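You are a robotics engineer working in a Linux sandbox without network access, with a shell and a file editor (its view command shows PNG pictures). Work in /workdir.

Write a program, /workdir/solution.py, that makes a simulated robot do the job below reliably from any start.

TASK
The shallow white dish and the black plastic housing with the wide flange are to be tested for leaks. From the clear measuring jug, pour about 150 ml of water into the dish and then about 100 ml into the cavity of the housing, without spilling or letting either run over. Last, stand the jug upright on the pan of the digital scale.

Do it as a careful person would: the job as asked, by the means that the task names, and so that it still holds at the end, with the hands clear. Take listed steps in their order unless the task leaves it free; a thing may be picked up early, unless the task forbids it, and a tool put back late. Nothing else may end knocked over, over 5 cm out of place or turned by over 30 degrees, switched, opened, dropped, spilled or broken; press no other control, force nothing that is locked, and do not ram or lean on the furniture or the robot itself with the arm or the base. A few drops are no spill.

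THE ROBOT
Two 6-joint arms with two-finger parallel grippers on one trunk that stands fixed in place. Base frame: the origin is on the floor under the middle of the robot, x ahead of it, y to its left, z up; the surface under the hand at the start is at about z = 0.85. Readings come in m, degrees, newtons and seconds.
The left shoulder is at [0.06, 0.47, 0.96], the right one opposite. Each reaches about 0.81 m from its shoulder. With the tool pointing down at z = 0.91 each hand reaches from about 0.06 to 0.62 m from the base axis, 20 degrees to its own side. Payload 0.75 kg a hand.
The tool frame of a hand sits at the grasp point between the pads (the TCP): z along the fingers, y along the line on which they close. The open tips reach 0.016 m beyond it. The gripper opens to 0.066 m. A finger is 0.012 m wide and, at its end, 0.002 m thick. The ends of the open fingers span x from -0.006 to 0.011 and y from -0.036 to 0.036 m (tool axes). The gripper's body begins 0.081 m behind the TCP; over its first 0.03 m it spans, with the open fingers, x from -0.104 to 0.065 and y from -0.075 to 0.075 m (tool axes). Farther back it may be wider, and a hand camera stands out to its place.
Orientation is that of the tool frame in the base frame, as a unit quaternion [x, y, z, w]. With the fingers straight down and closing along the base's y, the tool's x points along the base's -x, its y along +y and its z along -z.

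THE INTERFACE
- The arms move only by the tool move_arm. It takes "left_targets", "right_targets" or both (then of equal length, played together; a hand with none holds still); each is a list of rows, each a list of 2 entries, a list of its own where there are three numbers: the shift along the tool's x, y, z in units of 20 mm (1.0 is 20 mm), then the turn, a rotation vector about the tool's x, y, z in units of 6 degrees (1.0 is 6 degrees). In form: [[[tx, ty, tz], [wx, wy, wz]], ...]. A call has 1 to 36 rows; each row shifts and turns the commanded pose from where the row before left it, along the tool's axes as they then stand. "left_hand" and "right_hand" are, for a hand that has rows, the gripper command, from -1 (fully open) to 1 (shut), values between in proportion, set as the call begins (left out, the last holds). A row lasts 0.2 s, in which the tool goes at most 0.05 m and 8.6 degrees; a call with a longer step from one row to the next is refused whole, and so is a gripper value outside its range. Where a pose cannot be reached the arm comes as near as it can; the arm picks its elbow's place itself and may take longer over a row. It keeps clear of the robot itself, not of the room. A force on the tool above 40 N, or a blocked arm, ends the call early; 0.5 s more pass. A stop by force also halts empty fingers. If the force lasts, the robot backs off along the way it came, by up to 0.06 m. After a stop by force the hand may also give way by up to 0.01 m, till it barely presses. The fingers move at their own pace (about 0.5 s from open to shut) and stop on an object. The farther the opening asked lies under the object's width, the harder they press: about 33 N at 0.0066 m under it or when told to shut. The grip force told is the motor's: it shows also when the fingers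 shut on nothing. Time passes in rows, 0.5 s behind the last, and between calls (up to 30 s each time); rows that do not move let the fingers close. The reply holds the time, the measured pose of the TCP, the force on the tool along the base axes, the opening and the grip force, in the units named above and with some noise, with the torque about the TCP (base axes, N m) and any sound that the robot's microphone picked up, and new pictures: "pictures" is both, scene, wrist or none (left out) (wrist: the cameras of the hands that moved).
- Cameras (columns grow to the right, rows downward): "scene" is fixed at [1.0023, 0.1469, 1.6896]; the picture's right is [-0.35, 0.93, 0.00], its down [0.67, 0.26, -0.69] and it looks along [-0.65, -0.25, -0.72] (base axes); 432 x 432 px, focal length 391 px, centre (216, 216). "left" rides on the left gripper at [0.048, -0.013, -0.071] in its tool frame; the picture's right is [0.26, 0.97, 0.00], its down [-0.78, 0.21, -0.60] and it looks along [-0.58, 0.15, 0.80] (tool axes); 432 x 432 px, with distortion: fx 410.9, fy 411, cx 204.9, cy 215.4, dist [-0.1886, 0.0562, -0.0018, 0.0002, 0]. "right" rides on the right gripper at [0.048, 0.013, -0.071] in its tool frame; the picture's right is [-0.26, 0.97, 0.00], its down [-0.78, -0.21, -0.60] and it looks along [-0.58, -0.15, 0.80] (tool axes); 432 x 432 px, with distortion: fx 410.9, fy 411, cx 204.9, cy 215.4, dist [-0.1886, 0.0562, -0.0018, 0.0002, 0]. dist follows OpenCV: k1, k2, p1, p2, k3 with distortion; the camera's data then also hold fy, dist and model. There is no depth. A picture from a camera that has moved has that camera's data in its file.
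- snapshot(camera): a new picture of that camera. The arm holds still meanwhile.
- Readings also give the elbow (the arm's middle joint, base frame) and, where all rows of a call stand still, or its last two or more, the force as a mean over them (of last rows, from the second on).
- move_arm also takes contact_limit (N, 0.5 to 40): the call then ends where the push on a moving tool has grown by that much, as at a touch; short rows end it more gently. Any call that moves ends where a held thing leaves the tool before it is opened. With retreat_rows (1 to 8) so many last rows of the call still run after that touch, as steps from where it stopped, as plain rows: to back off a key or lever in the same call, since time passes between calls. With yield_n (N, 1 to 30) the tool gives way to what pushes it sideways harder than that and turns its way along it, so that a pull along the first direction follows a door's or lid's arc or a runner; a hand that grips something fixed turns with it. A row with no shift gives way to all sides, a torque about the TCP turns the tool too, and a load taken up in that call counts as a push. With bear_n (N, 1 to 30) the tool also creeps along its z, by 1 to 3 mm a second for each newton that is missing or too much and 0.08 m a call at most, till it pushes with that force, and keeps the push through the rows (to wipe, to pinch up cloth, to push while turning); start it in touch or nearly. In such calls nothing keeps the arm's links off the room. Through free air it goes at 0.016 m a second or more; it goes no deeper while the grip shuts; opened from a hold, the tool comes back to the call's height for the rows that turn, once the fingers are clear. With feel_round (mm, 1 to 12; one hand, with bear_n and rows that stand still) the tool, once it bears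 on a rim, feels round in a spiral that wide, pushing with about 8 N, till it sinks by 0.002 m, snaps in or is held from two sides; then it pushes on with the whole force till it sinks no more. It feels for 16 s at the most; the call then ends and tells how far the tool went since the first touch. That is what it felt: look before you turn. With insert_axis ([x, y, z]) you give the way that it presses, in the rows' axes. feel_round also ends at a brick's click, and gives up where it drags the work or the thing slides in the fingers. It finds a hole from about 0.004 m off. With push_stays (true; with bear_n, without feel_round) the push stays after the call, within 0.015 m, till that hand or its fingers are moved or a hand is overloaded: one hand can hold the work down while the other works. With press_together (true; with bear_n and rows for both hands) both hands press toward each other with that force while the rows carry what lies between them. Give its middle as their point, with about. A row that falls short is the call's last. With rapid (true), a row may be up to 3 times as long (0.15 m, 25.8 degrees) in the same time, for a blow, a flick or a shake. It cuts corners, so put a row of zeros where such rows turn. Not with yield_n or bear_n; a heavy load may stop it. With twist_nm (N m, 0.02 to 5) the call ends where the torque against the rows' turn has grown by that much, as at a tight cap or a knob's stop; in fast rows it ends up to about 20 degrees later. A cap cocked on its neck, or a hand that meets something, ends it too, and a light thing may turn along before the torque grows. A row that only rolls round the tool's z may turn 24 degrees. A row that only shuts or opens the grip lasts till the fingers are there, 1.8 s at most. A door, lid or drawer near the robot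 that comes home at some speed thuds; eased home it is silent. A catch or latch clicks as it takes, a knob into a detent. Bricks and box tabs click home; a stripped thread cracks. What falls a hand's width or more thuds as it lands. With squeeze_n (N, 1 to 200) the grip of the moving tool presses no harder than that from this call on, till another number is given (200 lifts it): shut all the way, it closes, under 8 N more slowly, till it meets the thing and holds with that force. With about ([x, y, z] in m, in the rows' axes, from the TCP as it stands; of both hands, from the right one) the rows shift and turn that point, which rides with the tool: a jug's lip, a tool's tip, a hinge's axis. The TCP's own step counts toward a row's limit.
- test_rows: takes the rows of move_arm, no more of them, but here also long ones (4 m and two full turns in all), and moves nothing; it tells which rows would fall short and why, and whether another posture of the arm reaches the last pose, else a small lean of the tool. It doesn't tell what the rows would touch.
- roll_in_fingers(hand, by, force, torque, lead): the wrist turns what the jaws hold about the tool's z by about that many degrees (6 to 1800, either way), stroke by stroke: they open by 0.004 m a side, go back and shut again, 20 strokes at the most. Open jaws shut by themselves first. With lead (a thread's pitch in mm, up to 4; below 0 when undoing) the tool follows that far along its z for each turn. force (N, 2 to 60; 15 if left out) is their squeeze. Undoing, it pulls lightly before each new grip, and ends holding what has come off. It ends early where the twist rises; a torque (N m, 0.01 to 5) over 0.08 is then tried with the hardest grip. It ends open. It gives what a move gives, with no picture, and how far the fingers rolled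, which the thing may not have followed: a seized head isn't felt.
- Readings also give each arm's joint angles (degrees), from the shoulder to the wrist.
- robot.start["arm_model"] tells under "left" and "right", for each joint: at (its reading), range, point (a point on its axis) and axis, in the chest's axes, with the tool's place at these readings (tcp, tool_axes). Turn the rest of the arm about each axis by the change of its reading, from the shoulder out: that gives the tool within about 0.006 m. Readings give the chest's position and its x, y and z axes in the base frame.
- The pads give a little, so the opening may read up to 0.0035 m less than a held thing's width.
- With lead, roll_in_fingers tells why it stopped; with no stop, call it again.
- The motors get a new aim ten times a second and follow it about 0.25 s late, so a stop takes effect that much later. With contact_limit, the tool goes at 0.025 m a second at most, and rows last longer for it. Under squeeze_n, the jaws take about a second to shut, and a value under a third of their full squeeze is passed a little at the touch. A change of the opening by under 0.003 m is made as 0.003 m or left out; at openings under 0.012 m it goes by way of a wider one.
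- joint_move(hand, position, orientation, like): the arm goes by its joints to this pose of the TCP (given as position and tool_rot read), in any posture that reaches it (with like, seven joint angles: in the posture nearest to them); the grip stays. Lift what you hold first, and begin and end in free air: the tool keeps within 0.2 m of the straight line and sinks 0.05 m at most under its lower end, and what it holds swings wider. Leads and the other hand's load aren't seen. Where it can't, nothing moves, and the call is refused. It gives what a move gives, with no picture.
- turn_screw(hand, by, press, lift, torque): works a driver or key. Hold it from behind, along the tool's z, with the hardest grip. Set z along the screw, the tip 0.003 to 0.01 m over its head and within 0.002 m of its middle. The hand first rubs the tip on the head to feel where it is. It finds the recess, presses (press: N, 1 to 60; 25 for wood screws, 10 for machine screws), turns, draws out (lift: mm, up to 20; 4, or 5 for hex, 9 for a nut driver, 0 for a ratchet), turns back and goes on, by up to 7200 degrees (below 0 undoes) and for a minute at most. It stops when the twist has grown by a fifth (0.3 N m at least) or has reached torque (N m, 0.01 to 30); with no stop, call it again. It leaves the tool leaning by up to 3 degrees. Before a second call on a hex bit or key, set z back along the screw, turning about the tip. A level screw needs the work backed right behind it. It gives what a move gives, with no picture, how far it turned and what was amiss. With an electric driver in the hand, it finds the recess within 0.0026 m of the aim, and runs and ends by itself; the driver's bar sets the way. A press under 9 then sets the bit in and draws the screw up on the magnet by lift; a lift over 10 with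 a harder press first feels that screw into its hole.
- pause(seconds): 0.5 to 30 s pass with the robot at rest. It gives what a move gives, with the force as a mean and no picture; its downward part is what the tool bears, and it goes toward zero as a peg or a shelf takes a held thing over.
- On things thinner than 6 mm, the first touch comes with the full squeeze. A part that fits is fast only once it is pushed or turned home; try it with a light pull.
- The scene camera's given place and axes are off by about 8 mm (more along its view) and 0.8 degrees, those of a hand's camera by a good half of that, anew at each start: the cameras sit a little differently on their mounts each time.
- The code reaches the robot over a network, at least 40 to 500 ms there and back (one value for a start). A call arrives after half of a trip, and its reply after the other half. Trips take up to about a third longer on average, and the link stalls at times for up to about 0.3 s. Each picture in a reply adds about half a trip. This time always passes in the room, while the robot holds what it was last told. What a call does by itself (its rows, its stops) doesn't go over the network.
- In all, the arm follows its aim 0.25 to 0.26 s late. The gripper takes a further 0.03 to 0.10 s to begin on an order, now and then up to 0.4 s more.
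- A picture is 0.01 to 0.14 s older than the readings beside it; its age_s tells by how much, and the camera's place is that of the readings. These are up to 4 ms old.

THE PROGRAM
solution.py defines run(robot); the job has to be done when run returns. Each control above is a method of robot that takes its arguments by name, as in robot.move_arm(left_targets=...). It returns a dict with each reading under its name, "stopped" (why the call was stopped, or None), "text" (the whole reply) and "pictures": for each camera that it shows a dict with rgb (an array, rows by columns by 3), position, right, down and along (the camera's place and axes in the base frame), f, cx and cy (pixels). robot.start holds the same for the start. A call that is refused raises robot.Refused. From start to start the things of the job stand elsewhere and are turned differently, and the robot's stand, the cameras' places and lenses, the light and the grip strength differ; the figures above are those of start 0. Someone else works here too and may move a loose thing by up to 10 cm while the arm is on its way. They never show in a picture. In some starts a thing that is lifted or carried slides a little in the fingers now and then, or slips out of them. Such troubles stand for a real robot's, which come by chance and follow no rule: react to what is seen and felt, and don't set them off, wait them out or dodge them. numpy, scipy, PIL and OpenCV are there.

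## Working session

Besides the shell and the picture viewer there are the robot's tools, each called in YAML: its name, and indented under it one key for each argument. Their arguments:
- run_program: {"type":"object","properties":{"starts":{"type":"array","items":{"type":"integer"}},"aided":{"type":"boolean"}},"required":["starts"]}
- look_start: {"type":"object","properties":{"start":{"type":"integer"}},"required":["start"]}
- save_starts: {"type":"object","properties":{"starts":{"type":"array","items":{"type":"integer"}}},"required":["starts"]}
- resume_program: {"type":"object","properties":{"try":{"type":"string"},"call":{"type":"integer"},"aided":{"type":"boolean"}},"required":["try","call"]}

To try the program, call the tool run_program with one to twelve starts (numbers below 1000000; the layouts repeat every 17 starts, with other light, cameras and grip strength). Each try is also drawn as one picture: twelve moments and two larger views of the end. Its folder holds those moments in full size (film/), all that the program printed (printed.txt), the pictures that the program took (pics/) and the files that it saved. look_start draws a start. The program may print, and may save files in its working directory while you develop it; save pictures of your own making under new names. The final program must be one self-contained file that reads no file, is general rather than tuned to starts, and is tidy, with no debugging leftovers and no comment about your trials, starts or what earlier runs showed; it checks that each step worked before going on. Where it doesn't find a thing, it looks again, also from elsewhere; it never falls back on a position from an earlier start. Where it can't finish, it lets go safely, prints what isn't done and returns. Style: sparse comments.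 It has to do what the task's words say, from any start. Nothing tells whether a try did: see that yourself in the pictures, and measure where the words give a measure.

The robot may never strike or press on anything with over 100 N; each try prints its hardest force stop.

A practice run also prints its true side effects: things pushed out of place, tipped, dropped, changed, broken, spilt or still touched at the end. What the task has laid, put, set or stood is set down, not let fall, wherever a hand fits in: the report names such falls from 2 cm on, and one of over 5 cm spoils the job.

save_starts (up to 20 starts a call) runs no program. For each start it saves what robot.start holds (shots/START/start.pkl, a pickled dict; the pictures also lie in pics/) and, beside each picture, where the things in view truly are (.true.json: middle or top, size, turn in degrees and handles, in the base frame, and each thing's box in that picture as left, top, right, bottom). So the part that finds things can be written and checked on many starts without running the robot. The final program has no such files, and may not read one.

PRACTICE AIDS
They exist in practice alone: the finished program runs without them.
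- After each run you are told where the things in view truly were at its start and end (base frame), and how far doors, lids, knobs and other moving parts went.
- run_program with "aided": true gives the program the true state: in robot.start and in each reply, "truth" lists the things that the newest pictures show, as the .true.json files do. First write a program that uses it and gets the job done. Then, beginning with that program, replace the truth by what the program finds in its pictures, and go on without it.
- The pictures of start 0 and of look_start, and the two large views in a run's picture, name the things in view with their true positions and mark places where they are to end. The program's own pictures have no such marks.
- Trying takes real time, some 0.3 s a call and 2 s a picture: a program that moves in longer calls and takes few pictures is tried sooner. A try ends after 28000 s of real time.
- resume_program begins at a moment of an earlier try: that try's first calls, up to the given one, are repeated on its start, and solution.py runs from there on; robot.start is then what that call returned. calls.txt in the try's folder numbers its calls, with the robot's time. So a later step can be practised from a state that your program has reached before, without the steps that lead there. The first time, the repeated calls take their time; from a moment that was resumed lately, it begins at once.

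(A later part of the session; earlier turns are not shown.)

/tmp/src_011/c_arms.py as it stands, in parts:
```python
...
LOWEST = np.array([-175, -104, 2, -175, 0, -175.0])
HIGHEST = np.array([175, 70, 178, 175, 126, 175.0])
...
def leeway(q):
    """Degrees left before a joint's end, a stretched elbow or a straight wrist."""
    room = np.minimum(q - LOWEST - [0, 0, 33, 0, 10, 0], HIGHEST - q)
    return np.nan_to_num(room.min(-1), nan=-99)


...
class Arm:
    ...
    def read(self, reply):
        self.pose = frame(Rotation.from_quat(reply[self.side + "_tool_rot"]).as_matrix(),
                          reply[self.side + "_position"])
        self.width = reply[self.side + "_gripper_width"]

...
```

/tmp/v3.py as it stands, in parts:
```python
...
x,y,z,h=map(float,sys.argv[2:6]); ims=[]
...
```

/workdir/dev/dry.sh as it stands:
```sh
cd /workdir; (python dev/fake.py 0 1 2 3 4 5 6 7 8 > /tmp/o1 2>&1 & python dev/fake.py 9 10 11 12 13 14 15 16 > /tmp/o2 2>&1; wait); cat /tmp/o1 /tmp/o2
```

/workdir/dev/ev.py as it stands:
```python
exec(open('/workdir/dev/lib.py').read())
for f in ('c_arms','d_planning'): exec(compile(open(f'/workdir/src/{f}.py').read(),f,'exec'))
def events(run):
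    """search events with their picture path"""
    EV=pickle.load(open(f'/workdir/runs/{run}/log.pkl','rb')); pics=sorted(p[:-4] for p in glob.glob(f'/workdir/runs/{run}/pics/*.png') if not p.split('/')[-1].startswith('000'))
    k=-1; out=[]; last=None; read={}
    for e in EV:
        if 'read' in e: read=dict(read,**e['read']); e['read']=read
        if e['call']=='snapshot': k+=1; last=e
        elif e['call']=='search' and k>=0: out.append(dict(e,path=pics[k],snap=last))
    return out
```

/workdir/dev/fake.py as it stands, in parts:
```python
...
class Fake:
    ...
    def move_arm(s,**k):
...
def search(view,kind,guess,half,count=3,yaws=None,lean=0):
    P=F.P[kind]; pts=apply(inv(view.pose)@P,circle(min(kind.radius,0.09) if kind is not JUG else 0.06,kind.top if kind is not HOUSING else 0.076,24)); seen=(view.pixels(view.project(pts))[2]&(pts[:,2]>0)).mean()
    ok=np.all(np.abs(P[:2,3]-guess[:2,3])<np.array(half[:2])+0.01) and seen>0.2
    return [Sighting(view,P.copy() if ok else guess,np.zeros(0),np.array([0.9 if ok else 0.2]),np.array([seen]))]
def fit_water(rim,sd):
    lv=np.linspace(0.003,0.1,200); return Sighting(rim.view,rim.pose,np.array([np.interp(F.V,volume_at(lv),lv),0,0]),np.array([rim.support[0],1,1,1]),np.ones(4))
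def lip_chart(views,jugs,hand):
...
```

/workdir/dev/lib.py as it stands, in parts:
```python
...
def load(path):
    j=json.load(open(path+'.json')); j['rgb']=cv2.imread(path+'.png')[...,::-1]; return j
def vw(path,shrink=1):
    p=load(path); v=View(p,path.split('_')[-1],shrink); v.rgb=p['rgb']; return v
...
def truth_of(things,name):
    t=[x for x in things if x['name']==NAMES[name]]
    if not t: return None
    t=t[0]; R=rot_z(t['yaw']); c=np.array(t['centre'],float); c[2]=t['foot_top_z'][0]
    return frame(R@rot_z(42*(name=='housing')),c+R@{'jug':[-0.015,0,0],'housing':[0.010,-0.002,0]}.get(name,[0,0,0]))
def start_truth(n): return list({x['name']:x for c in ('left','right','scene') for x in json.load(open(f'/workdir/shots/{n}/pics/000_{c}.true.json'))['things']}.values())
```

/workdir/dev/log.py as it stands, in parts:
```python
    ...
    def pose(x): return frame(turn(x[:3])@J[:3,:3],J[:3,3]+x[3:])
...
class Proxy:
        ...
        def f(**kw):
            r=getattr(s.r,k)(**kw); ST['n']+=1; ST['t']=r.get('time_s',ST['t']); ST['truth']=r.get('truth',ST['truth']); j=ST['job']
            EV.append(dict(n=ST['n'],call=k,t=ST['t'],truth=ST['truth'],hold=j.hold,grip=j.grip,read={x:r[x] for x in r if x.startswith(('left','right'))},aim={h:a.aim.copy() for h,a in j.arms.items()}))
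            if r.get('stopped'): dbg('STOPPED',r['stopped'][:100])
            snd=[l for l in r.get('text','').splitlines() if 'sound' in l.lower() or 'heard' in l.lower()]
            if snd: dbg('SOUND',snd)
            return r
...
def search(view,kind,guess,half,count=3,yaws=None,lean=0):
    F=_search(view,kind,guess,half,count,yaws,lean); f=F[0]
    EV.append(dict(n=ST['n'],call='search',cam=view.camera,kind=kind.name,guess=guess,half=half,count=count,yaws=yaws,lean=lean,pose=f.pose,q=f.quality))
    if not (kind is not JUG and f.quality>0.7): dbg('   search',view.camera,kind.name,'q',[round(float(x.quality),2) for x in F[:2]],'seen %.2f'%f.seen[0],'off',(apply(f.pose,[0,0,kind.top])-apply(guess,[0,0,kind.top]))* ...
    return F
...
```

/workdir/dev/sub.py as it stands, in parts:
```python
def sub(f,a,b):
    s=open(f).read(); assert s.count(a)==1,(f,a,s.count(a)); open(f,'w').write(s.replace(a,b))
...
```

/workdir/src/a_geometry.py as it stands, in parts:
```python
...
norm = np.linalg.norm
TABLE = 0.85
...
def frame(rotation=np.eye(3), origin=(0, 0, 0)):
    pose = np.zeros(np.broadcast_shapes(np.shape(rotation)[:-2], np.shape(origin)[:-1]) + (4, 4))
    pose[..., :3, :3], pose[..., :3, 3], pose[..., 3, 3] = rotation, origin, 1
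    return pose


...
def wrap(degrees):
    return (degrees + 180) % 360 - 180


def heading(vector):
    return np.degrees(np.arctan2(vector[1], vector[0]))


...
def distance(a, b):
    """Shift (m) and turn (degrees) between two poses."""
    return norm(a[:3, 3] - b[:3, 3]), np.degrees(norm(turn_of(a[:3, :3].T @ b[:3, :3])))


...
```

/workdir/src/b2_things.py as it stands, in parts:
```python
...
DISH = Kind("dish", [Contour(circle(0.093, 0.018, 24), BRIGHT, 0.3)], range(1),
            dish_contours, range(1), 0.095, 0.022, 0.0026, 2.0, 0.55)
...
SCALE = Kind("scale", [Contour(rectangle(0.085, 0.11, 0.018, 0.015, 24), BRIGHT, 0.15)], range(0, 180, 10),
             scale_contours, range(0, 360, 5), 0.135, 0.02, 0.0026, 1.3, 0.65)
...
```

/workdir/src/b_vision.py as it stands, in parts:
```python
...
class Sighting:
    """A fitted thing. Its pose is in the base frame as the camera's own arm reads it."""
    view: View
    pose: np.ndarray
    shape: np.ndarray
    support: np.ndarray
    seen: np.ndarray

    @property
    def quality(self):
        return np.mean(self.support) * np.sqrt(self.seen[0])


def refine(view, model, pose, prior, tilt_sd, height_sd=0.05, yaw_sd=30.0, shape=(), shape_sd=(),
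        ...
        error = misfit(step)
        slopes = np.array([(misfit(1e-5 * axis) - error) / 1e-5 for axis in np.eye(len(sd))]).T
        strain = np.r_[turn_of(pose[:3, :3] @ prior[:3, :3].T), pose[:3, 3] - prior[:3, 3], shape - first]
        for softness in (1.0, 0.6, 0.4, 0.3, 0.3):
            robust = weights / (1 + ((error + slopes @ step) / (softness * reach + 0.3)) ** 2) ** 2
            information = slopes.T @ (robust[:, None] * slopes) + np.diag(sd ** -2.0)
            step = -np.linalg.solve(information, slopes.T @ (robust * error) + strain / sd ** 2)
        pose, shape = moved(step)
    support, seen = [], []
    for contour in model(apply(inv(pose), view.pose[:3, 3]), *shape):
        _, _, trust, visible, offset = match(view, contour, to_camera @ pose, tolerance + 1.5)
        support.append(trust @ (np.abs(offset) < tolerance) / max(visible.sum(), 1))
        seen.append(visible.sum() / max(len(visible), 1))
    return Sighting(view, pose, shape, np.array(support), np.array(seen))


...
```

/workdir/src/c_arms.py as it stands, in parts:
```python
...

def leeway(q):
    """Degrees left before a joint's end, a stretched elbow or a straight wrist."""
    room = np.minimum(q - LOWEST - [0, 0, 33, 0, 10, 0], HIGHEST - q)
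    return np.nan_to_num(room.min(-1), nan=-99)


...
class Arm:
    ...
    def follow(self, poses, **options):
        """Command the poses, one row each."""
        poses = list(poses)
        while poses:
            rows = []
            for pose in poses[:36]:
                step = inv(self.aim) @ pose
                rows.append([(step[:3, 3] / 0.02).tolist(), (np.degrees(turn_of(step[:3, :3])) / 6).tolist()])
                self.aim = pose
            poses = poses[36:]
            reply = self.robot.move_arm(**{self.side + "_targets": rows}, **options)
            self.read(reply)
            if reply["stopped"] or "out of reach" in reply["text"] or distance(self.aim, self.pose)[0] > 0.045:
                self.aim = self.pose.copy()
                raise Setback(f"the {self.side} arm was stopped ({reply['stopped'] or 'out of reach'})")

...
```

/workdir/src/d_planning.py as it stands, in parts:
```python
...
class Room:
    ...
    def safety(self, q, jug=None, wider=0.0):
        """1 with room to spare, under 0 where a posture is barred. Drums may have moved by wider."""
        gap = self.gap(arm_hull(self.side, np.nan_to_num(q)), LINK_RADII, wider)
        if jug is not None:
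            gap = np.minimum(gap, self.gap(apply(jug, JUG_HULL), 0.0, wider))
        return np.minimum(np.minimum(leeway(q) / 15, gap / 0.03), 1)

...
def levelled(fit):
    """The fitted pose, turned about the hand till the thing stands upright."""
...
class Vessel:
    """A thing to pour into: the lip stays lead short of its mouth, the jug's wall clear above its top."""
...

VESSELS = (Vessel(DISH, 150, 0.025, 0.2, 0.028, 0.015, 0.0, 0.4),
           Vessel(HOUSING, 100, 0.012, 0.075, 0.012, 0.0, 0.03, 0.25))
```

```bash
cd /workdir && grep -v "   search\|   water\|   down" runs/012_start5/dbg.txt | cut -c1-230 | head -60; cat runs/012_start5/printed.txt | head -30
```

```text
  0   0.0 survey [('jug', array([13. ,  4.1])), ('scale', array([19.1, -1.6])), ('dish', array([11.3, -1. ])), ('housing', array([21.5, -9.7]))]
  3  10.1 sight_jug (True, array([ 1.1, 13.2]), 'z 849.8')
  4  10.1 scene_drift [15.9 -7.5  0. ]
  7  16.8 scene_drift [16.1 -7.7  0. ]
 10  24.7 pick ('right', 35, 12) read tilt 2.7 w 0.0042 | true tilt 3 rot [-0.5  0.7 -6.9] liperr [ 6.2 -0.6  2.3] footerr [-3.8  0.7  2. ] scale [3.  6.1] dish [-4.8  6.7] housing [ 5.4 -2. ]
 19  48.8 measure V=320.9 read tilt 2.1 w 0.0029 | true tilt 2 rot [-1.7  1.4 -0.9] liperr [ -1.3   4.2 -10.3] footerr [ -1.1  10.5 -12. ] grip [-11.4  12.5   0. ] [ -0.8  -1.6 -17.3]
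 21  55.0 check_places FAILED the scale has been moved
 21  55.0 pour FAILED the scale has been moved
 25  65.6 find ('dish', array([-4.8,  6.6]))
 27  70.5 check_places FAILED the scale has been moved
 27  70.5 pour FAILED the scale has been moved
 30  77.8 find ('dish', array([-4.7,  6.6]))
 32  82.8 check_places [-4.7  6.6] read tilt 48.0 w 0.0027 | true tilt 31 rot [12.2 20.2 -2.3] liperr [1.8 9.3 3.8] footerr [-12.9 -29.4 -43.2]
 36  95.6   TOP read tilt 62.1 w 0.0027 | true tilt 38 rot [14.5 26.2 -3. ] liperr [ 3.5  3.4 11.9] footerr [-16.6 -33.3 -55.7] mouth ahead/left [34.3 -8. ] lipz 117 q [ 26.7  36.8  63.5  69.3  78.9 -65.2]
 37  98.2 pour course 300 onset 53.9 tilt 61.6
 45 116.4 measure V=304.3 read tilt 19.8 w 0.0025 | true tilt 20 rot [-2.   1.5 -1. ] liperr [-0.9  2.6 -9.7] footerr [ -2.3   9.7 -11.4] grip [-13.7  13.8  18.4] [ 12.7  13.1 -18.5]
 52 130.9 lower foot 13.5 read tilt 1.0 w 0.0032 | true tilt 0 rot [ 1.   0.4 -0.4] liperr [ -5.4   5.9 -14.1] footerr [ -3.3   5.4 -14.6]
 54 135.1 release [ 3.4 -5. ]
 56 137.3 sight_jug (True, array([13.8,  6.5]), 'z 829.0')
 57 137.3 scene_drift [16.4 -9.   0. ]
 60 143.2 scene_drift [17.1 -8.8  0. ]
 64 152.4 pick ('right', 35, 12) read tilt 3.8 w 0.0038 | true tilt 1 rot [-1.4  2.4 -0.5] liperr [-9.2  2.4 12.4] footerr [-8.   9.4  9.1] scale [1.2 6.7] dish [-5.8  7.6] housing [ 4.4 -1. ]
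 72 167.8 measure V=307.2 read tilt 1.4 w 0.0038 | true tilt 3 rot [-0.8  1.5 -0.7] liperr [ -1.4   2.9 -10.2] footerr [ -0.9   7.7 -11.9] grip [ -6.6   3.5 -20.3] [-1.7  1.  -0.5]
 74 174.6 check_places [-5.8  7.6] read tilt 40.4 w 0.0029 | true tilt 39 rot [6.9 2.2 4.6] liperr [ 9.4 18.8 -9.7] footerr [ -8.5   3.6 -14.2]
 79 187.7   TOP read tilt 53.5 w 0.0029 | true tilt 52 rot [-6.8  2.4  2.9] liperr [-8.1  8.4 -5.4] footerr [  4.8  13.8 -11. ] mouth ahead/left [43. 23.] lipz 116 q [ 31.8  37.4  57.6  59.   75.1 -40.1]
 80 190.2 pour course 300 onset 46.1 tilt 53.2
 88 206.9 measure V=305.9 read tilt 3.5 w 0.0027 | true tilt 4 rot [-1.2  2.  -1.2] liperr [-1.4  2.7 -8.6] footerr [ -2.    9.5 -11.1] grip [-1.5 -3.7 -9.5] [0.9 2.7 4.6]
 96 222.3 lower foot 12.2 read tilt 1.5 w 0.0027 | true tilt 2 rot [ 1.1  1.1 -1.6] liperr [ -2.7   5.5 -11.4] footerr [ -0.3   7.2 -12.7]
 98 226.6 release [ 1.8 -8.4]
100 228.7 sight_jug (True, array([14.5,  6.8]), 'z 829.4')
101 228.7 scene_drift [ 15.6 -10.5   0. ]
104 235.0 scene_drift [16.8 -9.8  0. ]
108 244.3 pick ('right', 35, 12) read tilt 3.5 w 0.0034 | true tilt 1 rot [-1.7  4.3  1.1] liperr [-12.2   2.   16.6] footerr [-6.9 11.7 11.1] scale [1.5 7.8] dish [-5.5  8.7] housing [4.7 0.1]
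116 259.9 measure V=306.5 read tilt 3.3 w 0.0034 | true tilt 5 rot [ 1.4  2.1 -2.5] liperr [ -3.7   1.3 -10. ] footerr [  0.1   5.4 -12.3] grip [ -3.    1.4 -21.6] [-1.7  2.6  3.7]
118 266.8 check_places [-5.5  8.7] read tilt 46.0 w 0.0027 | true tilt 48 rot [ 3.8 -1.7  1. ] liperr [ -5.5  18.4 -18.5] footerr [-15.3  13.9 -13.5]
124 280.9   TOP read tilt 58.9 w 0.0027 | true tilt 61 rot [-1.9 -1.6  0.7] liperr [-11.4  17.9 -13.4] footerr [-8.3 20.  -8.8] mouth ahead/left [54.8 16.1] lipz 102 q [ 30.2  37.6  59.6  65.9  75.5 -39.8]
125 283.4 pour course 300 onset 51.8 tilt 58.8
133 299.8 measure V=279.9 read tilt 1.7 w 0.0027 | true tilt 0 rot [-0.9  1.5 -0.7] liperr [ -2.    3.3 -10.2] footerr [ -2.    8.2 -12. ] grip [ -2.9  -2.9 -12.5] [-0.9  1.   4.5]
140 314.0 lower foot 12.9 read tilt 0.8 w 0.0027 | true tilt 2 rot [ 0.7  1.5 -0.7] liperr [ -2.6   6.2 -10.6] footerr [  0.5   8.7 -12.4]
142 318.0 release [ 1.1 -9.7]
144 320.1 sight_jug (True, array([14.4,  6.4]), 'z 829.0')
145 320.1 scene_drift [15.5 -9.4  0. ]
148 325.7 scene_drift [16.6 -9.   0. ]
152 334.9 pick ('right', 35, 12) read tilt 3.8 w 0.0036 | true tilt 2 rot [-2.1  1.3 -0.7] liperr [-7.9  2.1 12.8] footerr [-10.2   8.6  10.9] scale [1.7 7. ] dish [-5.3  7.9] housing [ 4.9 -0.7]
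160 350.8 measure V=279.7 read tilt 2.4 w 0.0036 | true tilt 3 rot [ 0.4  2.3 -0.7] liperr [-3.7  3.1 -8.4] footerr [  0.1   7.4 -11.1] grip [ -6.    3.5 -22.4] [-2.6  0.   0.2]
162 357.9 check_places [-5.3  7.9] read tilt 54.0 w 0.0029 | true tilt 54 rot [0.6 0.3 3.1] liperr [ 1.1 15.6 -6.2] footerr [-3.4 12.6 -6.9]
168 371.3   TOP read tilt 65.8 w 0.0029 | true tilt 66 rot [-8.4  0.8  3. ] liperr [-8.7 10.1 -3.6] footerr [ 6.9 18.  -4.7] mouth ahead/left [41.8 25. ] lipz 94 q [ 28.2  38.8  62.3  71.3  77.8 -47.2]
169 373.6 pour course 300 onset 59.9 tilt 65.6
177 390.8 measure V=187.8 read tilt 0.5 w 0.0027 | true tilt 2 rot [ 0.2  1.6 -0.5] liperr [ -3.7   4.2 -10. ] footerr [ -1.3   7.4 -11.9] grip [ -3.6  -0.8 -15.1] [-3.1  0.   4.6]
179 398.0 check_places [-5.3  7.9] read tilt 60.2 w 0.0025 | true tilt 60 rot [4.3 0.6 0. ] liperr [-2.5 14.9 -9. ] footerr [-11.7   9.  -10.4]
184 408.0   TOP read tilt 67.0 w 0.0025 | true tilt 66 rot [1.9 1.1 0.1] liperr [-3.8 14.  -5.7] footerr [-8.  11.6 -8.9] mouth ahead/left [48.7 10.8] lipz 87 q [ 27.6  40.   59.9  71.3  79.1 -41.5]
185 410.0 pour course 300 onset 65.9 tilt 66.9
193 426.9 measure V=177.2 read tilt 6.8 w 0.0027 | true tilt 7 rot [-0.8  1.4 -0.6] liperr [ -3.1   3.3 -10. ] footerr [ -2.6   7.7 -11.7] grip [-0.8 -4.3 -7.3] [2.  3.6 4.1]
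199 440.6 lower foot 20.3 read tilt 1.2 w 0.0025 | true tilt 3 rot [-0.9 -1.9 -0. ] liperr [ -0.9   6.  -20.1] footerr [ -5.5   8.2 -17.7]
201 444.8 release [ 5.7 -8.6]
204 456.7 sight_jug (True, array([-1.5,  6.6]), 'z 837.9')
205 456.7 scene_drift [31.6 -9.3  0. ]
208 463.1 scene_drift [31.7 -9.2  0. ]
211 470.9 pick ('left', 35, 0) read tilt 0.6 w 0.0027 | true tilt 5 rot [-2.   4.6  1.4] liperr [ 2.1 -4.7  6.6] footerr [13.8 -1.3  1.4] scale [-13.4   7.2] dish [-20.3   8.1] housing [-10.2  -0.5]
220 493.6 measure V=172.3 read tilt 8.4 w 0.0025 | true tilt 9 rot [-2.   1.2  3.3] liperr [ 9.7 -4.2 -3. ] footerr [ 9.2 -7.3 -4.7] grip [-2.1  2.8  0. ] [-5.1 -6.2 -3.8]
again: the scale has been moved
again: the scale has been moved
dish: 144 ml
housing: 98 ml
Done.
```

```bash
cd /workdir && ls runs/012_start5/pics/*.png | head -40 | xargs -n1 basename | tr '\n' ' '; python3 - <<'EOF'
import pickle
EV=pickle.load(open('/workdir/runs/012_start5/log.pkl','rb'))
for e in EV:
    if 'read' in e and 8<=e['n']<=47:
        T=e['truth']; T=T['things'] if isinstance(T,dict) else T
        j=[x for x in T if x['name']=='measuring jug']
        print(e['n'],e['call'],'%.1f'%e['t'],e['read'].get('right_gripper_width'),{k:j[0][k] for k in j[0] if k in('tilt','foot_top_z','centre','yaw')} if j else '')
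print(j)
EOF
cat /tmp/v3.py
```

```text
000_left.png 000_right.png 000_scene.png 004_right.png 006_scene.png 009_scene.png 020_left.png 022_left.png 025_left.png 028_scene.png 033_scene.png 035_scene.png 039_scene.png 041_scene.png 053_left.png 055_left.png 058_left.png 071_right.png 072_scene.png 075_scene.png 084_left.png 087_left.png 089_left.png 092_scene.png 104_left.png 106_left.png 108_left.png 122_right.png 123_scene.png 126_scene.png 135_left.png 137_left.png 139_left.png 142_scene.png 154_left.png 156_left.png 159_left.png 171_right.png 172_scene.png 175_scene.png 8 move_arm 20.1 0.0659 {'centre': [0.364, -0.318, 0.922], 'yaw': -81.0, 'tilt': 0, 'foot_top_z': [0.85, 0.995]}
9 move_arm 22.2 0.004 {'centre': [0.36, -0.304, 0.923], 'yaw': -91.0, 'tilt': 1, 'foot_top_z': [0.849, 0.998]}
10 move_arm 24.7 0.0042 {'centre': [0.358, -0.306, 0.968], 'yaw': -91.0, 'tilt': 3, 'foot_top_z': [0.891, 1.045]}
11 move_arm 32.8 0.0036 {'centre': [0.149, -0.033, 0.956], 'yaw': 141.0, 'tilt': 6, 'foot_top_z': [0.873, 1.038]}
12 move_arm 35.9 0.0029 {'centre': [0.098, -0.007, 0.93], 'yaw': -150.0, 'tilt': 1, 'foot_top_z': [0.856, 1.004]}
13 move_arm 37.0 0.0029 {'centre': [0.098, -0.005, 0.932], 'yaw': -149.0, 'tilt': 2, 'foot_top_z': [0.857, 1.008]}
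14 move_arm 40.7 0.0029 {'centre': [0.098, -0.003, 0.933], 'yaw': -149.0, 'tilt': 2, 'foot_top_z': [0.858, 1.009]}
15 snapshot 40.7 None {'centre': [0.099, -0.003, 0.933], 'yaw': -149.0, 'tilt': 2, 'foot_top_z': [0.858, 1.009]}
16 move_arm 44.4 0.0029 {'centre': [0.099, -0.003, 0.934], 'yaw': -149.0, 'tilt': 2, 'foot_top_z': [0.859, 1.009]}
17 snapshot 44.4 None {'centre': [0.099, -0.003, 0.934], 'yaw': -149.0, 'tilt': 2, 'foot_top_z': [0.859, 1.009]}
18 move_arm 48.8 0.0029 {'centre': [0.099, -0.002, 0.934], 'yaw': -149.0, 'tilt': 2, 'foot_top_z': [0.859, 1.01]}
19 snapshot 48.8 None {'centre': [0.099, -0.002, 0.934], 'yaw': -149.0, 'tilt': 2, 'foot_top_z': [0.859, 1.01]}
20 move_arm 55.0 0.0027 {'centre': [0.478, -0.006, 0.973], 'yaw': 118.0, 'tilt': 43, 'foot_top_z': [0.858, 1.089]}
21 snapshot 55.0 None {'centre': [0.479, -0.005, 0.973], 'yaw': 117.0, 'tilt': 43, 'foot_top_z': [0.858, 1.089]}
22 move_arm 57.9 0.0027 {'centre': [0.479, -0.004, 0.991], 'yaw': 117.0, 'tilt': 43, 'foot_top_z': [0.875, 1.107]}
23 move_arm 61.2 0.0027 {'centre': [0.48, -0.004, 0.992], 'yaw': 117.0, 'tilt': 43, 'foot_top_z': [0.877, 1.108]}
24 move_arm 65.6 0.0027 {'centre': [0.103, -0.006, 0.924], 'yaw': 119.0, 'tilt': 17, 'foot_top_z': [0.824, 1.024]}
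25 snapshot 65.6 None {'centre': [0.103, -0.006, 0.924], 'yaw': 119.0, 'tilt': 17, 'foot_top_z': [0.824, 1.024]}
26 move_arm 70.5 0.0027 {'centre': [0.473, -0.014, 0.961], 'yaw': 118.0, 'tilt': 33, 'foot_top_z': [0.845, 1.077]}
27 snapshot 70.5 None {'centre': [0.473, -0.013, 0.961], 'yaw': 118.0, 'tilt': 33, 'foot_top_z': [0.845, 1.077]}
28 move_arm 73.4 0.0027 {'centre': [0.473, -0.015, 0.976], 'yaw': 118.0, 'tilt': 32, 'foot_top_z': [0.86, 1.091]}
29 move_arm 77.8 0.0027 {'centre': [0.103, -0.017, 0.92], 'yaw': 121.0, 'tilt': 26, 'foot_top_z': [0.809, 1.031]}
30 snapshot 77.8 None {'centre': [0.103, -0.017, 0.92], 'yaw': 121.0, 'tilt': 26, 'foot_top_z': [0.809, 1.031]}
31 move_arm 82.8 0.0027 {'centre': [0.47, -0.015, 0.953], 'yaw': 119.0, 'tilt': 31, 'foot_top_z': [0.838, 1.068]}
32 snapshot 82.8 None {'centre': [0.471, -0.015, 0.953], 'yaw': 118.0, 'tilt': 31, 'foot_top_z': [0.838, 1.068]}
33 move_arm 85.3 0.0027 {'centre': [0.474, -0.01, 0.962], 'yaw': 119.0, 'tilt': 31, 'foot_top_z': [0.848, 1.077]}
34 move_arm 91.4 0.0027 {'centre': [0.476, -0.012, 0.961], 'yaw': 121.0, 'tilt': 38, 'foot_top_z': [0.842, 1.08]}
35 move_arm 92.5 0.0027 {'centre': [0.476, -0.012, 0.961], 'yaw': 121.0, 'tilt': 38, 'foot_top_z': [0.842, 1.08]}
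36 move_arm 95.6 0.0027 {'centre': [0.476, -0.012, 0.96], 'yaw': 121.0, 'tilt': 38, 'foot_top_z': [0.84, 1.079]}
37 move_arm 98.2 0.0027 {'centre': [0.473, -0.016, 0.942], 'yaw': 120.0, 'tilt': 29, 'foot_top_z': [0.828, 1.057]}
38 move_arm 101.9 0.0027 {'centre': [0.474, -0.016, 0.944], 'yaw': 120.0, 'tilt': 29, 'foot_top_z': [0.829, 1.058]}
39 move_arm 106.9 0.0036 {'centre': [0.147, -0.003, 0.913], 'yaw': -133.0, 'tilt': 30, 'foot_top_z': [0.798, 1.028]}
40 move_arm 108.2 0.0025 {'centre': [0.121, 0.005, 0.915], 'yaw': -132.0, 'tilt': 21, 'foot_top_z': [0.81, 1.02]}
41 snapshot 108.2 None {'centre': [0.12, 0.003, 0.913], 'yaw': -131.0, 'tilt': 21, 'foot_top_z': [0.808, 1.018]}
42 move_arm 111.9 0.0029 {'centre': [0.12, 0.002, 0.913], 'yaw': -131.0, 'tilt': 20, 'foot_top_z': [0.808, 1.018]}
43 snapshot 111.9 None {'centre': [0.12, 0.002, 0.913], 'yaw': -131.0, 'tilt': 20, 'foot_top_z': [0.808, 1.018]}
44 move_arm 116.4 0.0029 {'centre': [0.119, 0.001, 0.913], 'yaw': -131.0, 'tilt': 20, 'foot_top_z': [0.809, 1.018]}
45 snapshot 116.4 None {'centre': [0.119, 0.001, 0.913], 'yaw': -131.0, 'tilt': 20, 'foot_top_z': [0.809, 1.018]}
46 move_arm 121.3 0.0032 {'centre': [0.119, 0.0, 0.913], 'yaw': -131.0, 'tilt': 20, 'foot_top_z': [0.809, 1.018]}
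47 move_arm 124.2 0.0032 {'centre': [0.104, -0.008, 0.936], 'yaw': -131.0, 'tilt': 2, 'foot_top_z': [0.86, 1.011]}
[{'name': 'measuring jug', 'centre': [0.104, -0.008, 0.936], 'size': [0.173, 0.12, 0.145], 'yaw': -131.0, 'tilt': 2, 'foot_top_z': [0.86, 1.011], 'handles': [[0.051, -0.068, 0.942]]}]
exec(open('/workdir/dev/lib.py').read())
P=sorted(p[:-4] for p in glob.glob(f'/workdir/runs/{sys.argv[1]}/pics/*_scene.png')); print(len(P))
x,y,z,h=map(float,sys.argv[2:6]); ims=[]
for p in P[::int(sys.argv[6])][:12]:
    v=vw(p); h=int(h); c=v.locate(np.array([x,y,z])).astype(int).clip(h,431-h); im=draw(v,None,None,1)[c[1]-h:c[1]+h,c[0]-h:c[0]+h]; im=cv2.resize(im,(300,300),interpolation=cv2.INTER_CUBIC); cv2.putText(im,p.split('/')[-1],(4,16),0,0.5,(0,255,255),1); ims.append(im)
tile(ims,6)
```

```bash
cd /workdir && cat dev/sub.py dev/build.sh; grep -n "search scene scale" runs/012_start5/dbg.txt | head -5 | cut -c1-200; python3 - <<'EOF'
exec(open('/workdir/dev/ev.py').read())
for e in events('012_start5'):
    if e['cam']=='scene' and e['kind']!='jug' and e['n']<80: print(e['n'],e['kind'],'%.2f'%e['q'],1000*(e['pose'][:3,3]-e['guess'][:3,3]),'%.0f'%heading(e['pose'][:3,0]))
EOF
```

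```text
def sub(f,a,b):
    s=open(f).read(); assert s.count(a)==1,(f,a,s.count(a)); open(f,'w').write(s.replace(a,b))
def between(f,a,b,new):
    s=open(f).read(); assert s.count(a)==1,(f,a,s.count(a)); i=s.index(a); k=s.index(b,i); open(f,'w').write(s[:i]+new+s[k:])
T='src/b2_things.py'; P='src/d_planning.py'; J='src/e_job.py'; V='src/b_vision.py'; A='src/c_arms.py'; G='src/a_geometry.py'
#!/bin/bash
cd /workdir; cat src/a_geometry.py src/b_vision.py src/b2_things.py src/c_arms.py src/d_planning.py src/e_job.py "$@" > solution.py
24: 32  82.8    search scene scale q [0.7, 0.7] seen 1.00 off [-18.3   2.  -18.9] rot [-0.2 -0.1 -0. ]
120:162 357.9    search scene scale q [0.66, 0.46] seen 1.00 off [-18.2   2.3 -18.4] rot [-0.2 -0.  -0.1]
131:179 398.0    search scene scale q [0.64, 0.54] seen 1.00 off [-14.9   3.5 -13.2] rot [-0.1  0.1 -4.3]
21 dish 1.00 [ -7.081   -0.1644 -10.877 ] -2
21 housing 0.97 [-13.9334   8.288  -15.5316] -2
21 scale 0.71 [43.686  44.9875 12.7084] -103
25 dish 0.96 [ 73.1672 -58.3644 -10.8101] 1
27 dish 1.00 [ -7.1092  -0.0855 -10.9017] 3
27 housing 0.88 [-13.9591   7.9738 -15.2653] -4
27 scale 0.70 [-51.0186 -45.5957 -18.8293] -0
30 dish 0.96 [ 73.3036 -58.4002 -10.6359] -0
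32 dish 1.00 [ -7.2253  -0.0868 -11.052 ] 3
32 housing 0.89 [-14.8088   8.3008 -16.0432] -5
32 scale 0.70 [-18.2996   1.8896 -18.8621] -0
74 dish 1.00 [ -7.2665  -0.07   -11.1051] 3
74 housing 0.97 [-14.0197   8.3006 -15.6204] -2
74 scale 0.84 [-17.704    2.4961 -18.6719] -0
```

```bash
cd /workdir && cp -r src /tmp/src_012 && cat > /tmp/t.py <<'EOF'
import numpy as np
def run(robot):
    up=[[[0,0,0],[0,0,0]]]
    r=robot.move_arm(left_targets=[[[-2,0,0],[0,0,0]]]*10+up)
    print(r['stopped']); print(r['text'])
    r=robot.move_arm(left_targets=[[[2,0,0],[0,0,0]]]*10+up*3)
    print(r['stopped']); print(r['text'])
EOF
cp /tmp/t.py solution.py
```

```text
(no output)
```

run_program:
  starts: [0]
  aided: true

```text
start 0: the program ran to its end; ended at 5 s after 2 calls; force stops 0; side effects: none; picture: runs/013_start0/film.png
truly, at the start (base frame, m): measuring jug middle [0.482, -0.369, 0.922], turned 17.0 degrees; weighing dish middle [0.602, -0.134, 0.861], turned 88.0 degrees; plastic housing middle [0.363, 0.225, 0.9], turned 31.0 degrees; digital scale pan top [0.325, -0.127, 0.868], turned 0.0 degrees; digital scale middle [0.325, -0.145, 0.859], turned 0.0 degrees; digital scale tare button middle [0.38, -0.231, 0.869], slid to -0.0 (shut 0.0, open 0.002)
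truly, at the end (base frame, m): measuring jug middle [0.482, -0.369, 0.922], turned 17.0 degrees; weighing dish middle [0.602, -0.134, 0.861], turned 88.0 degrees; plastic housing middle [0.363, 0.225, 0.9], turned 31.0 degrees; digital scale pan top [0.325, -0.127, 0.868], turned 0.0 degrees; digital scale middle [0.325, -0.145, 0.859], turned 0.0 degrees; digital scale tare button middle [0.38, -0.231, 0.869], slid to -0.0 (shut 0.0, open 0.002)
truly, parts that move: digital scale tare button slides from 0 (shut) to 2 (open) mm: -0 at the start, -0 to -0 on the way, -0 at the end
None
time_s: 1.1
left_position: [0.3222, 0.0657, 1.1219]
left_tool_rot: [-0.001, 1.0, 0.007, -0.006]
left_force: [-2.6, 3.6, -0.6]
left_ft_torque: [0.4, 0.13, 0.06]
left_gripper_width: 0.066
left_grip_force: 0.0
left_joint angles: [57.0, 40.3, 0.0, 14.9, 0.3, 125.9, 57.2]
left_elbow: [0.1909, 0.269, 1.15]
left hand out of reach, approached as far as the arm can: row 2 (row 2: joint 5 at its end (1 is at the shoulder); short by 0.04 m and 0.0 degrees)
right_position: [0.3026, -0.185, 1.1231]
right_tool_rot: [0.0, 1.0, -0.003, -0.002]
right_force: [2.7, 2.6, 3.0]
right_ft_torque: [-0.13, 0.18, -0.03]
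right_gripper_width: 0.066
right_grip_force: 0.1
right_joint angles: [49.6, 4.7, 0.0, 72.0, 0.0, 103.8, 49.5]
right_elbow: [0.1151, -0.4059, 1.254]
left joints allow a turn about the tool's z of: [230.0, -110.0]
chest position: [0.0002, -0.0, 0.9599]
chest axes: [[1.0, 0.0, 0.0], [0.0, 1.0, 0.0], [0.0, 0.0, 1.0]]
None
time_s: 4.5
left_position: [-0.0779, 0.0694, 1.1257]
left_tool_rot: [0.001, 1.0, 0.0, 0.003]
left_force: [7.8, 18.3, -14.0]
left_mean force: [6.4, 17.81, -12.79]
left_ft_torque: [-0.38, 0.26, -0.09]
left_gripper_width: 0.066
left_grip_force: 0.0
left_joint angles: [109.2, 15.8, 0.0, 56.1, -0.4, 108.2, 108.9]
left_elbow: [0.0139, 0.3389, 1.232]
right_position: [0.3026, -0.1851, 1.1229]
right_tool_rot: [0.0, 1.0, -0.003, -0.003]
right_force: [2.6, 2.8, 2.7]
right_mean force: [2.38, 2.83, 3.52]
right_ft_torque: [-0.12, 0.16, -0.01]
right_gripper_width: 0.066
right_grip_force: 0.1
right_joint angles: [49.6, 4.7, 0.0, 72.0, 0.0, 103.8, 49.5]
right_elbow: [0.1151, -0.4059, 1.254]
left joints allow a turn about the tool's z of: [280.0, -60.0]
chest position: [0.0002, -0.0, 0.9599]
chest axes: [[1.0, 0.0, 0.0], [0.0, 1.0, 0.0], [0.0, 0.0, 1.0]]
```

```bash
cd /workdir && python3 - <<'EOF'
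exec(open('dev/sub.py').read())
sub(A,''' or distance(self.aim, self.pose)[0] > 0.045:''',':')
sub(A,'''def leeway(q):
    """Degrees left before a joint's end, a stretched elbow or a straight wrist."""
    room = np.minimum(q - LOWEST - [0, 0, 33, 0, 10, 0], HIGHEST - q)''','''def leeway(q, loaded):
    """Degrees left before a joint's end, a straight wrist, or an elbow so stretched that friction reads as force."""
    room = np.minimum(q - LOWEST - [0, 0, 42 if loaded else 33, 0, 10, 0], HIGHEST - q)''')
sub(P,'leeway(q) / 15','leeway(q, jug is not None) / 15')
sub(P,'Vessel(DISH, 150, 0.025,','Vessel(DISH, 150, 0.01,')
sub(V,'''    support: np.ndarray
    seen: np.ndarray

    @property
    def quality(self):
        return np.mean(self.support) * np.sqrt(self.seen[0])
''','''    support: np.ndarray
    quality: float
''')
sub(V,'''    support, seen = [], []
    for contour''','''    support, seen, sizes = [], [], []
    for contour''')
sub(V,'''        seen.append(visible.sum() / max(len(visible), 1))
    return Sighting(view, pose, shape, np.array(support), np.array(seen))''','''        seen.append(visible.sum())
        sizes.append(len(visible))
    quality = np.average(support, weights=sizes) * np.sqrt(sum(seen) / sum(sizes))
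    return Sighting(view, pose, shape, np.array(support), quality)''')
sub('dev/fake.py',"np.array([0.9 if ok else 0.2]),np.array([seen]))","np.array([0.9 if ok else 0.2]),(0.9 if ok else 0.2)*seen**.5)")
sub('dev/fake.py',"np.array([rim.support[0],1,1,1]),np.ones(4))","np.array([rim.support[0],1,1,1]),rim.quality)")
sub('dev/log.py',"'seen %.2f'%f.seen[0],","")
EOF
grep -n "\.seen" src/*.py dev/*.py | head
cat > /tmp/s1.py <<'EOF'
exec(open('/workdir/dev/ev.py').read())
BENCH = frame(origin=[0.485, -0.06, TABLE])
for n in range(20):
    v=vw(f'/workdir/shots/{n}/pics/000_scene'); P=truth_of(start_truth(n),'scale')
    F=search(v,SCALE,BENCH,(0.215,0.56,0))
    print(n,[(round(float(f.quality),2),int(1000*norm(levelled(f)[:2,3]-P[:2,3])),int(wrap(heading(f.pose[:3,0])-heading(P[:3,0])))) for f in F])
EOF
python3 /tmp/s1.py
```

```text
src/e_job.py:179:            yield from (pose[:3, 3] for pose, _ in self.seen_from_above(kind, BENCH, (0.215, 0.56)))
src/e_job.py:183:            for pose, quality in self.seen_from_above(kind, BENCH, (0.215, 0.56))[:1]:
src/e_job.py:191:            place = self.seen_by_hand(kind, spot, [side])
src/e_job.py:429:                place = self.seen_by_hand(kind, known[:3, 3], [self.observer.side]) if kind is target else known
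0 [(1.0, 19, 0), (1.0, 19, 0), (1.0, 19, 0)]
1 [(1.0, 11, 0), (1.0, 11, 0), (1.0, 11, 0)]
2 [(1.0, 8, 0), (1.0, 8, 0), (1.0, 8, 0)]
3 [(0.91, 4, 0), (0.91, 4, 0), (0.35, 199, 87)]
4 [(1.0, 10, 0), (1.0, 10, 0), (1.0, 10, 0)]
5 [(1.0, 19, 0), (1.0, 19, 0), (0.5, 32, 0)]
6 [(1.0, 10, 0), (1.0, 10, 0), (0.61, 31, -179)]
7 [(0.97, 15, 0), (0.97, 15, 0), (0.56, 26, 179)]
8 [(0.97, 15, 0), (0.97, 15, 0), (0.97, 15, 0)]
9 [(0.95, 3, 0), (0.95, 3, 0), (0.95, 3, 0)]
10 [(1.0, 30, 0), (1.0, 30, 0), (0.43, 74, 2)]
11 [(1.0, 6, 0), (1.0, 6, 0), (0.58, 37, -179)]
12 [(0.96, 10, 0), (0.96, 10, 0), (0.96, 10, 0)]
13 [(0.96, 21, 0), (0.42, 231, 113), (0.41, 192, 19)]
14 [(1.0, 4, 0), (1.0, 4, 0), (0.43, 330, 88)]
15 [(0.99, 20, 0), (0.99, 20, 0), (0.63, 14, 179)]
16 [(0.83, 9, 0), (0.83, 9, 0), (0.83, 9, 0)]
17 [(1.0, 21, 0), (1.0, 21, 0), (0.81, 21, 179)]
18 [(0.98, 21, 0), (0.98, 21, 0), (0.98, 21, 0)]
19 [(0.99, 10, 0), (0.99, 10, 0), (0.37, 246, 116)]
```

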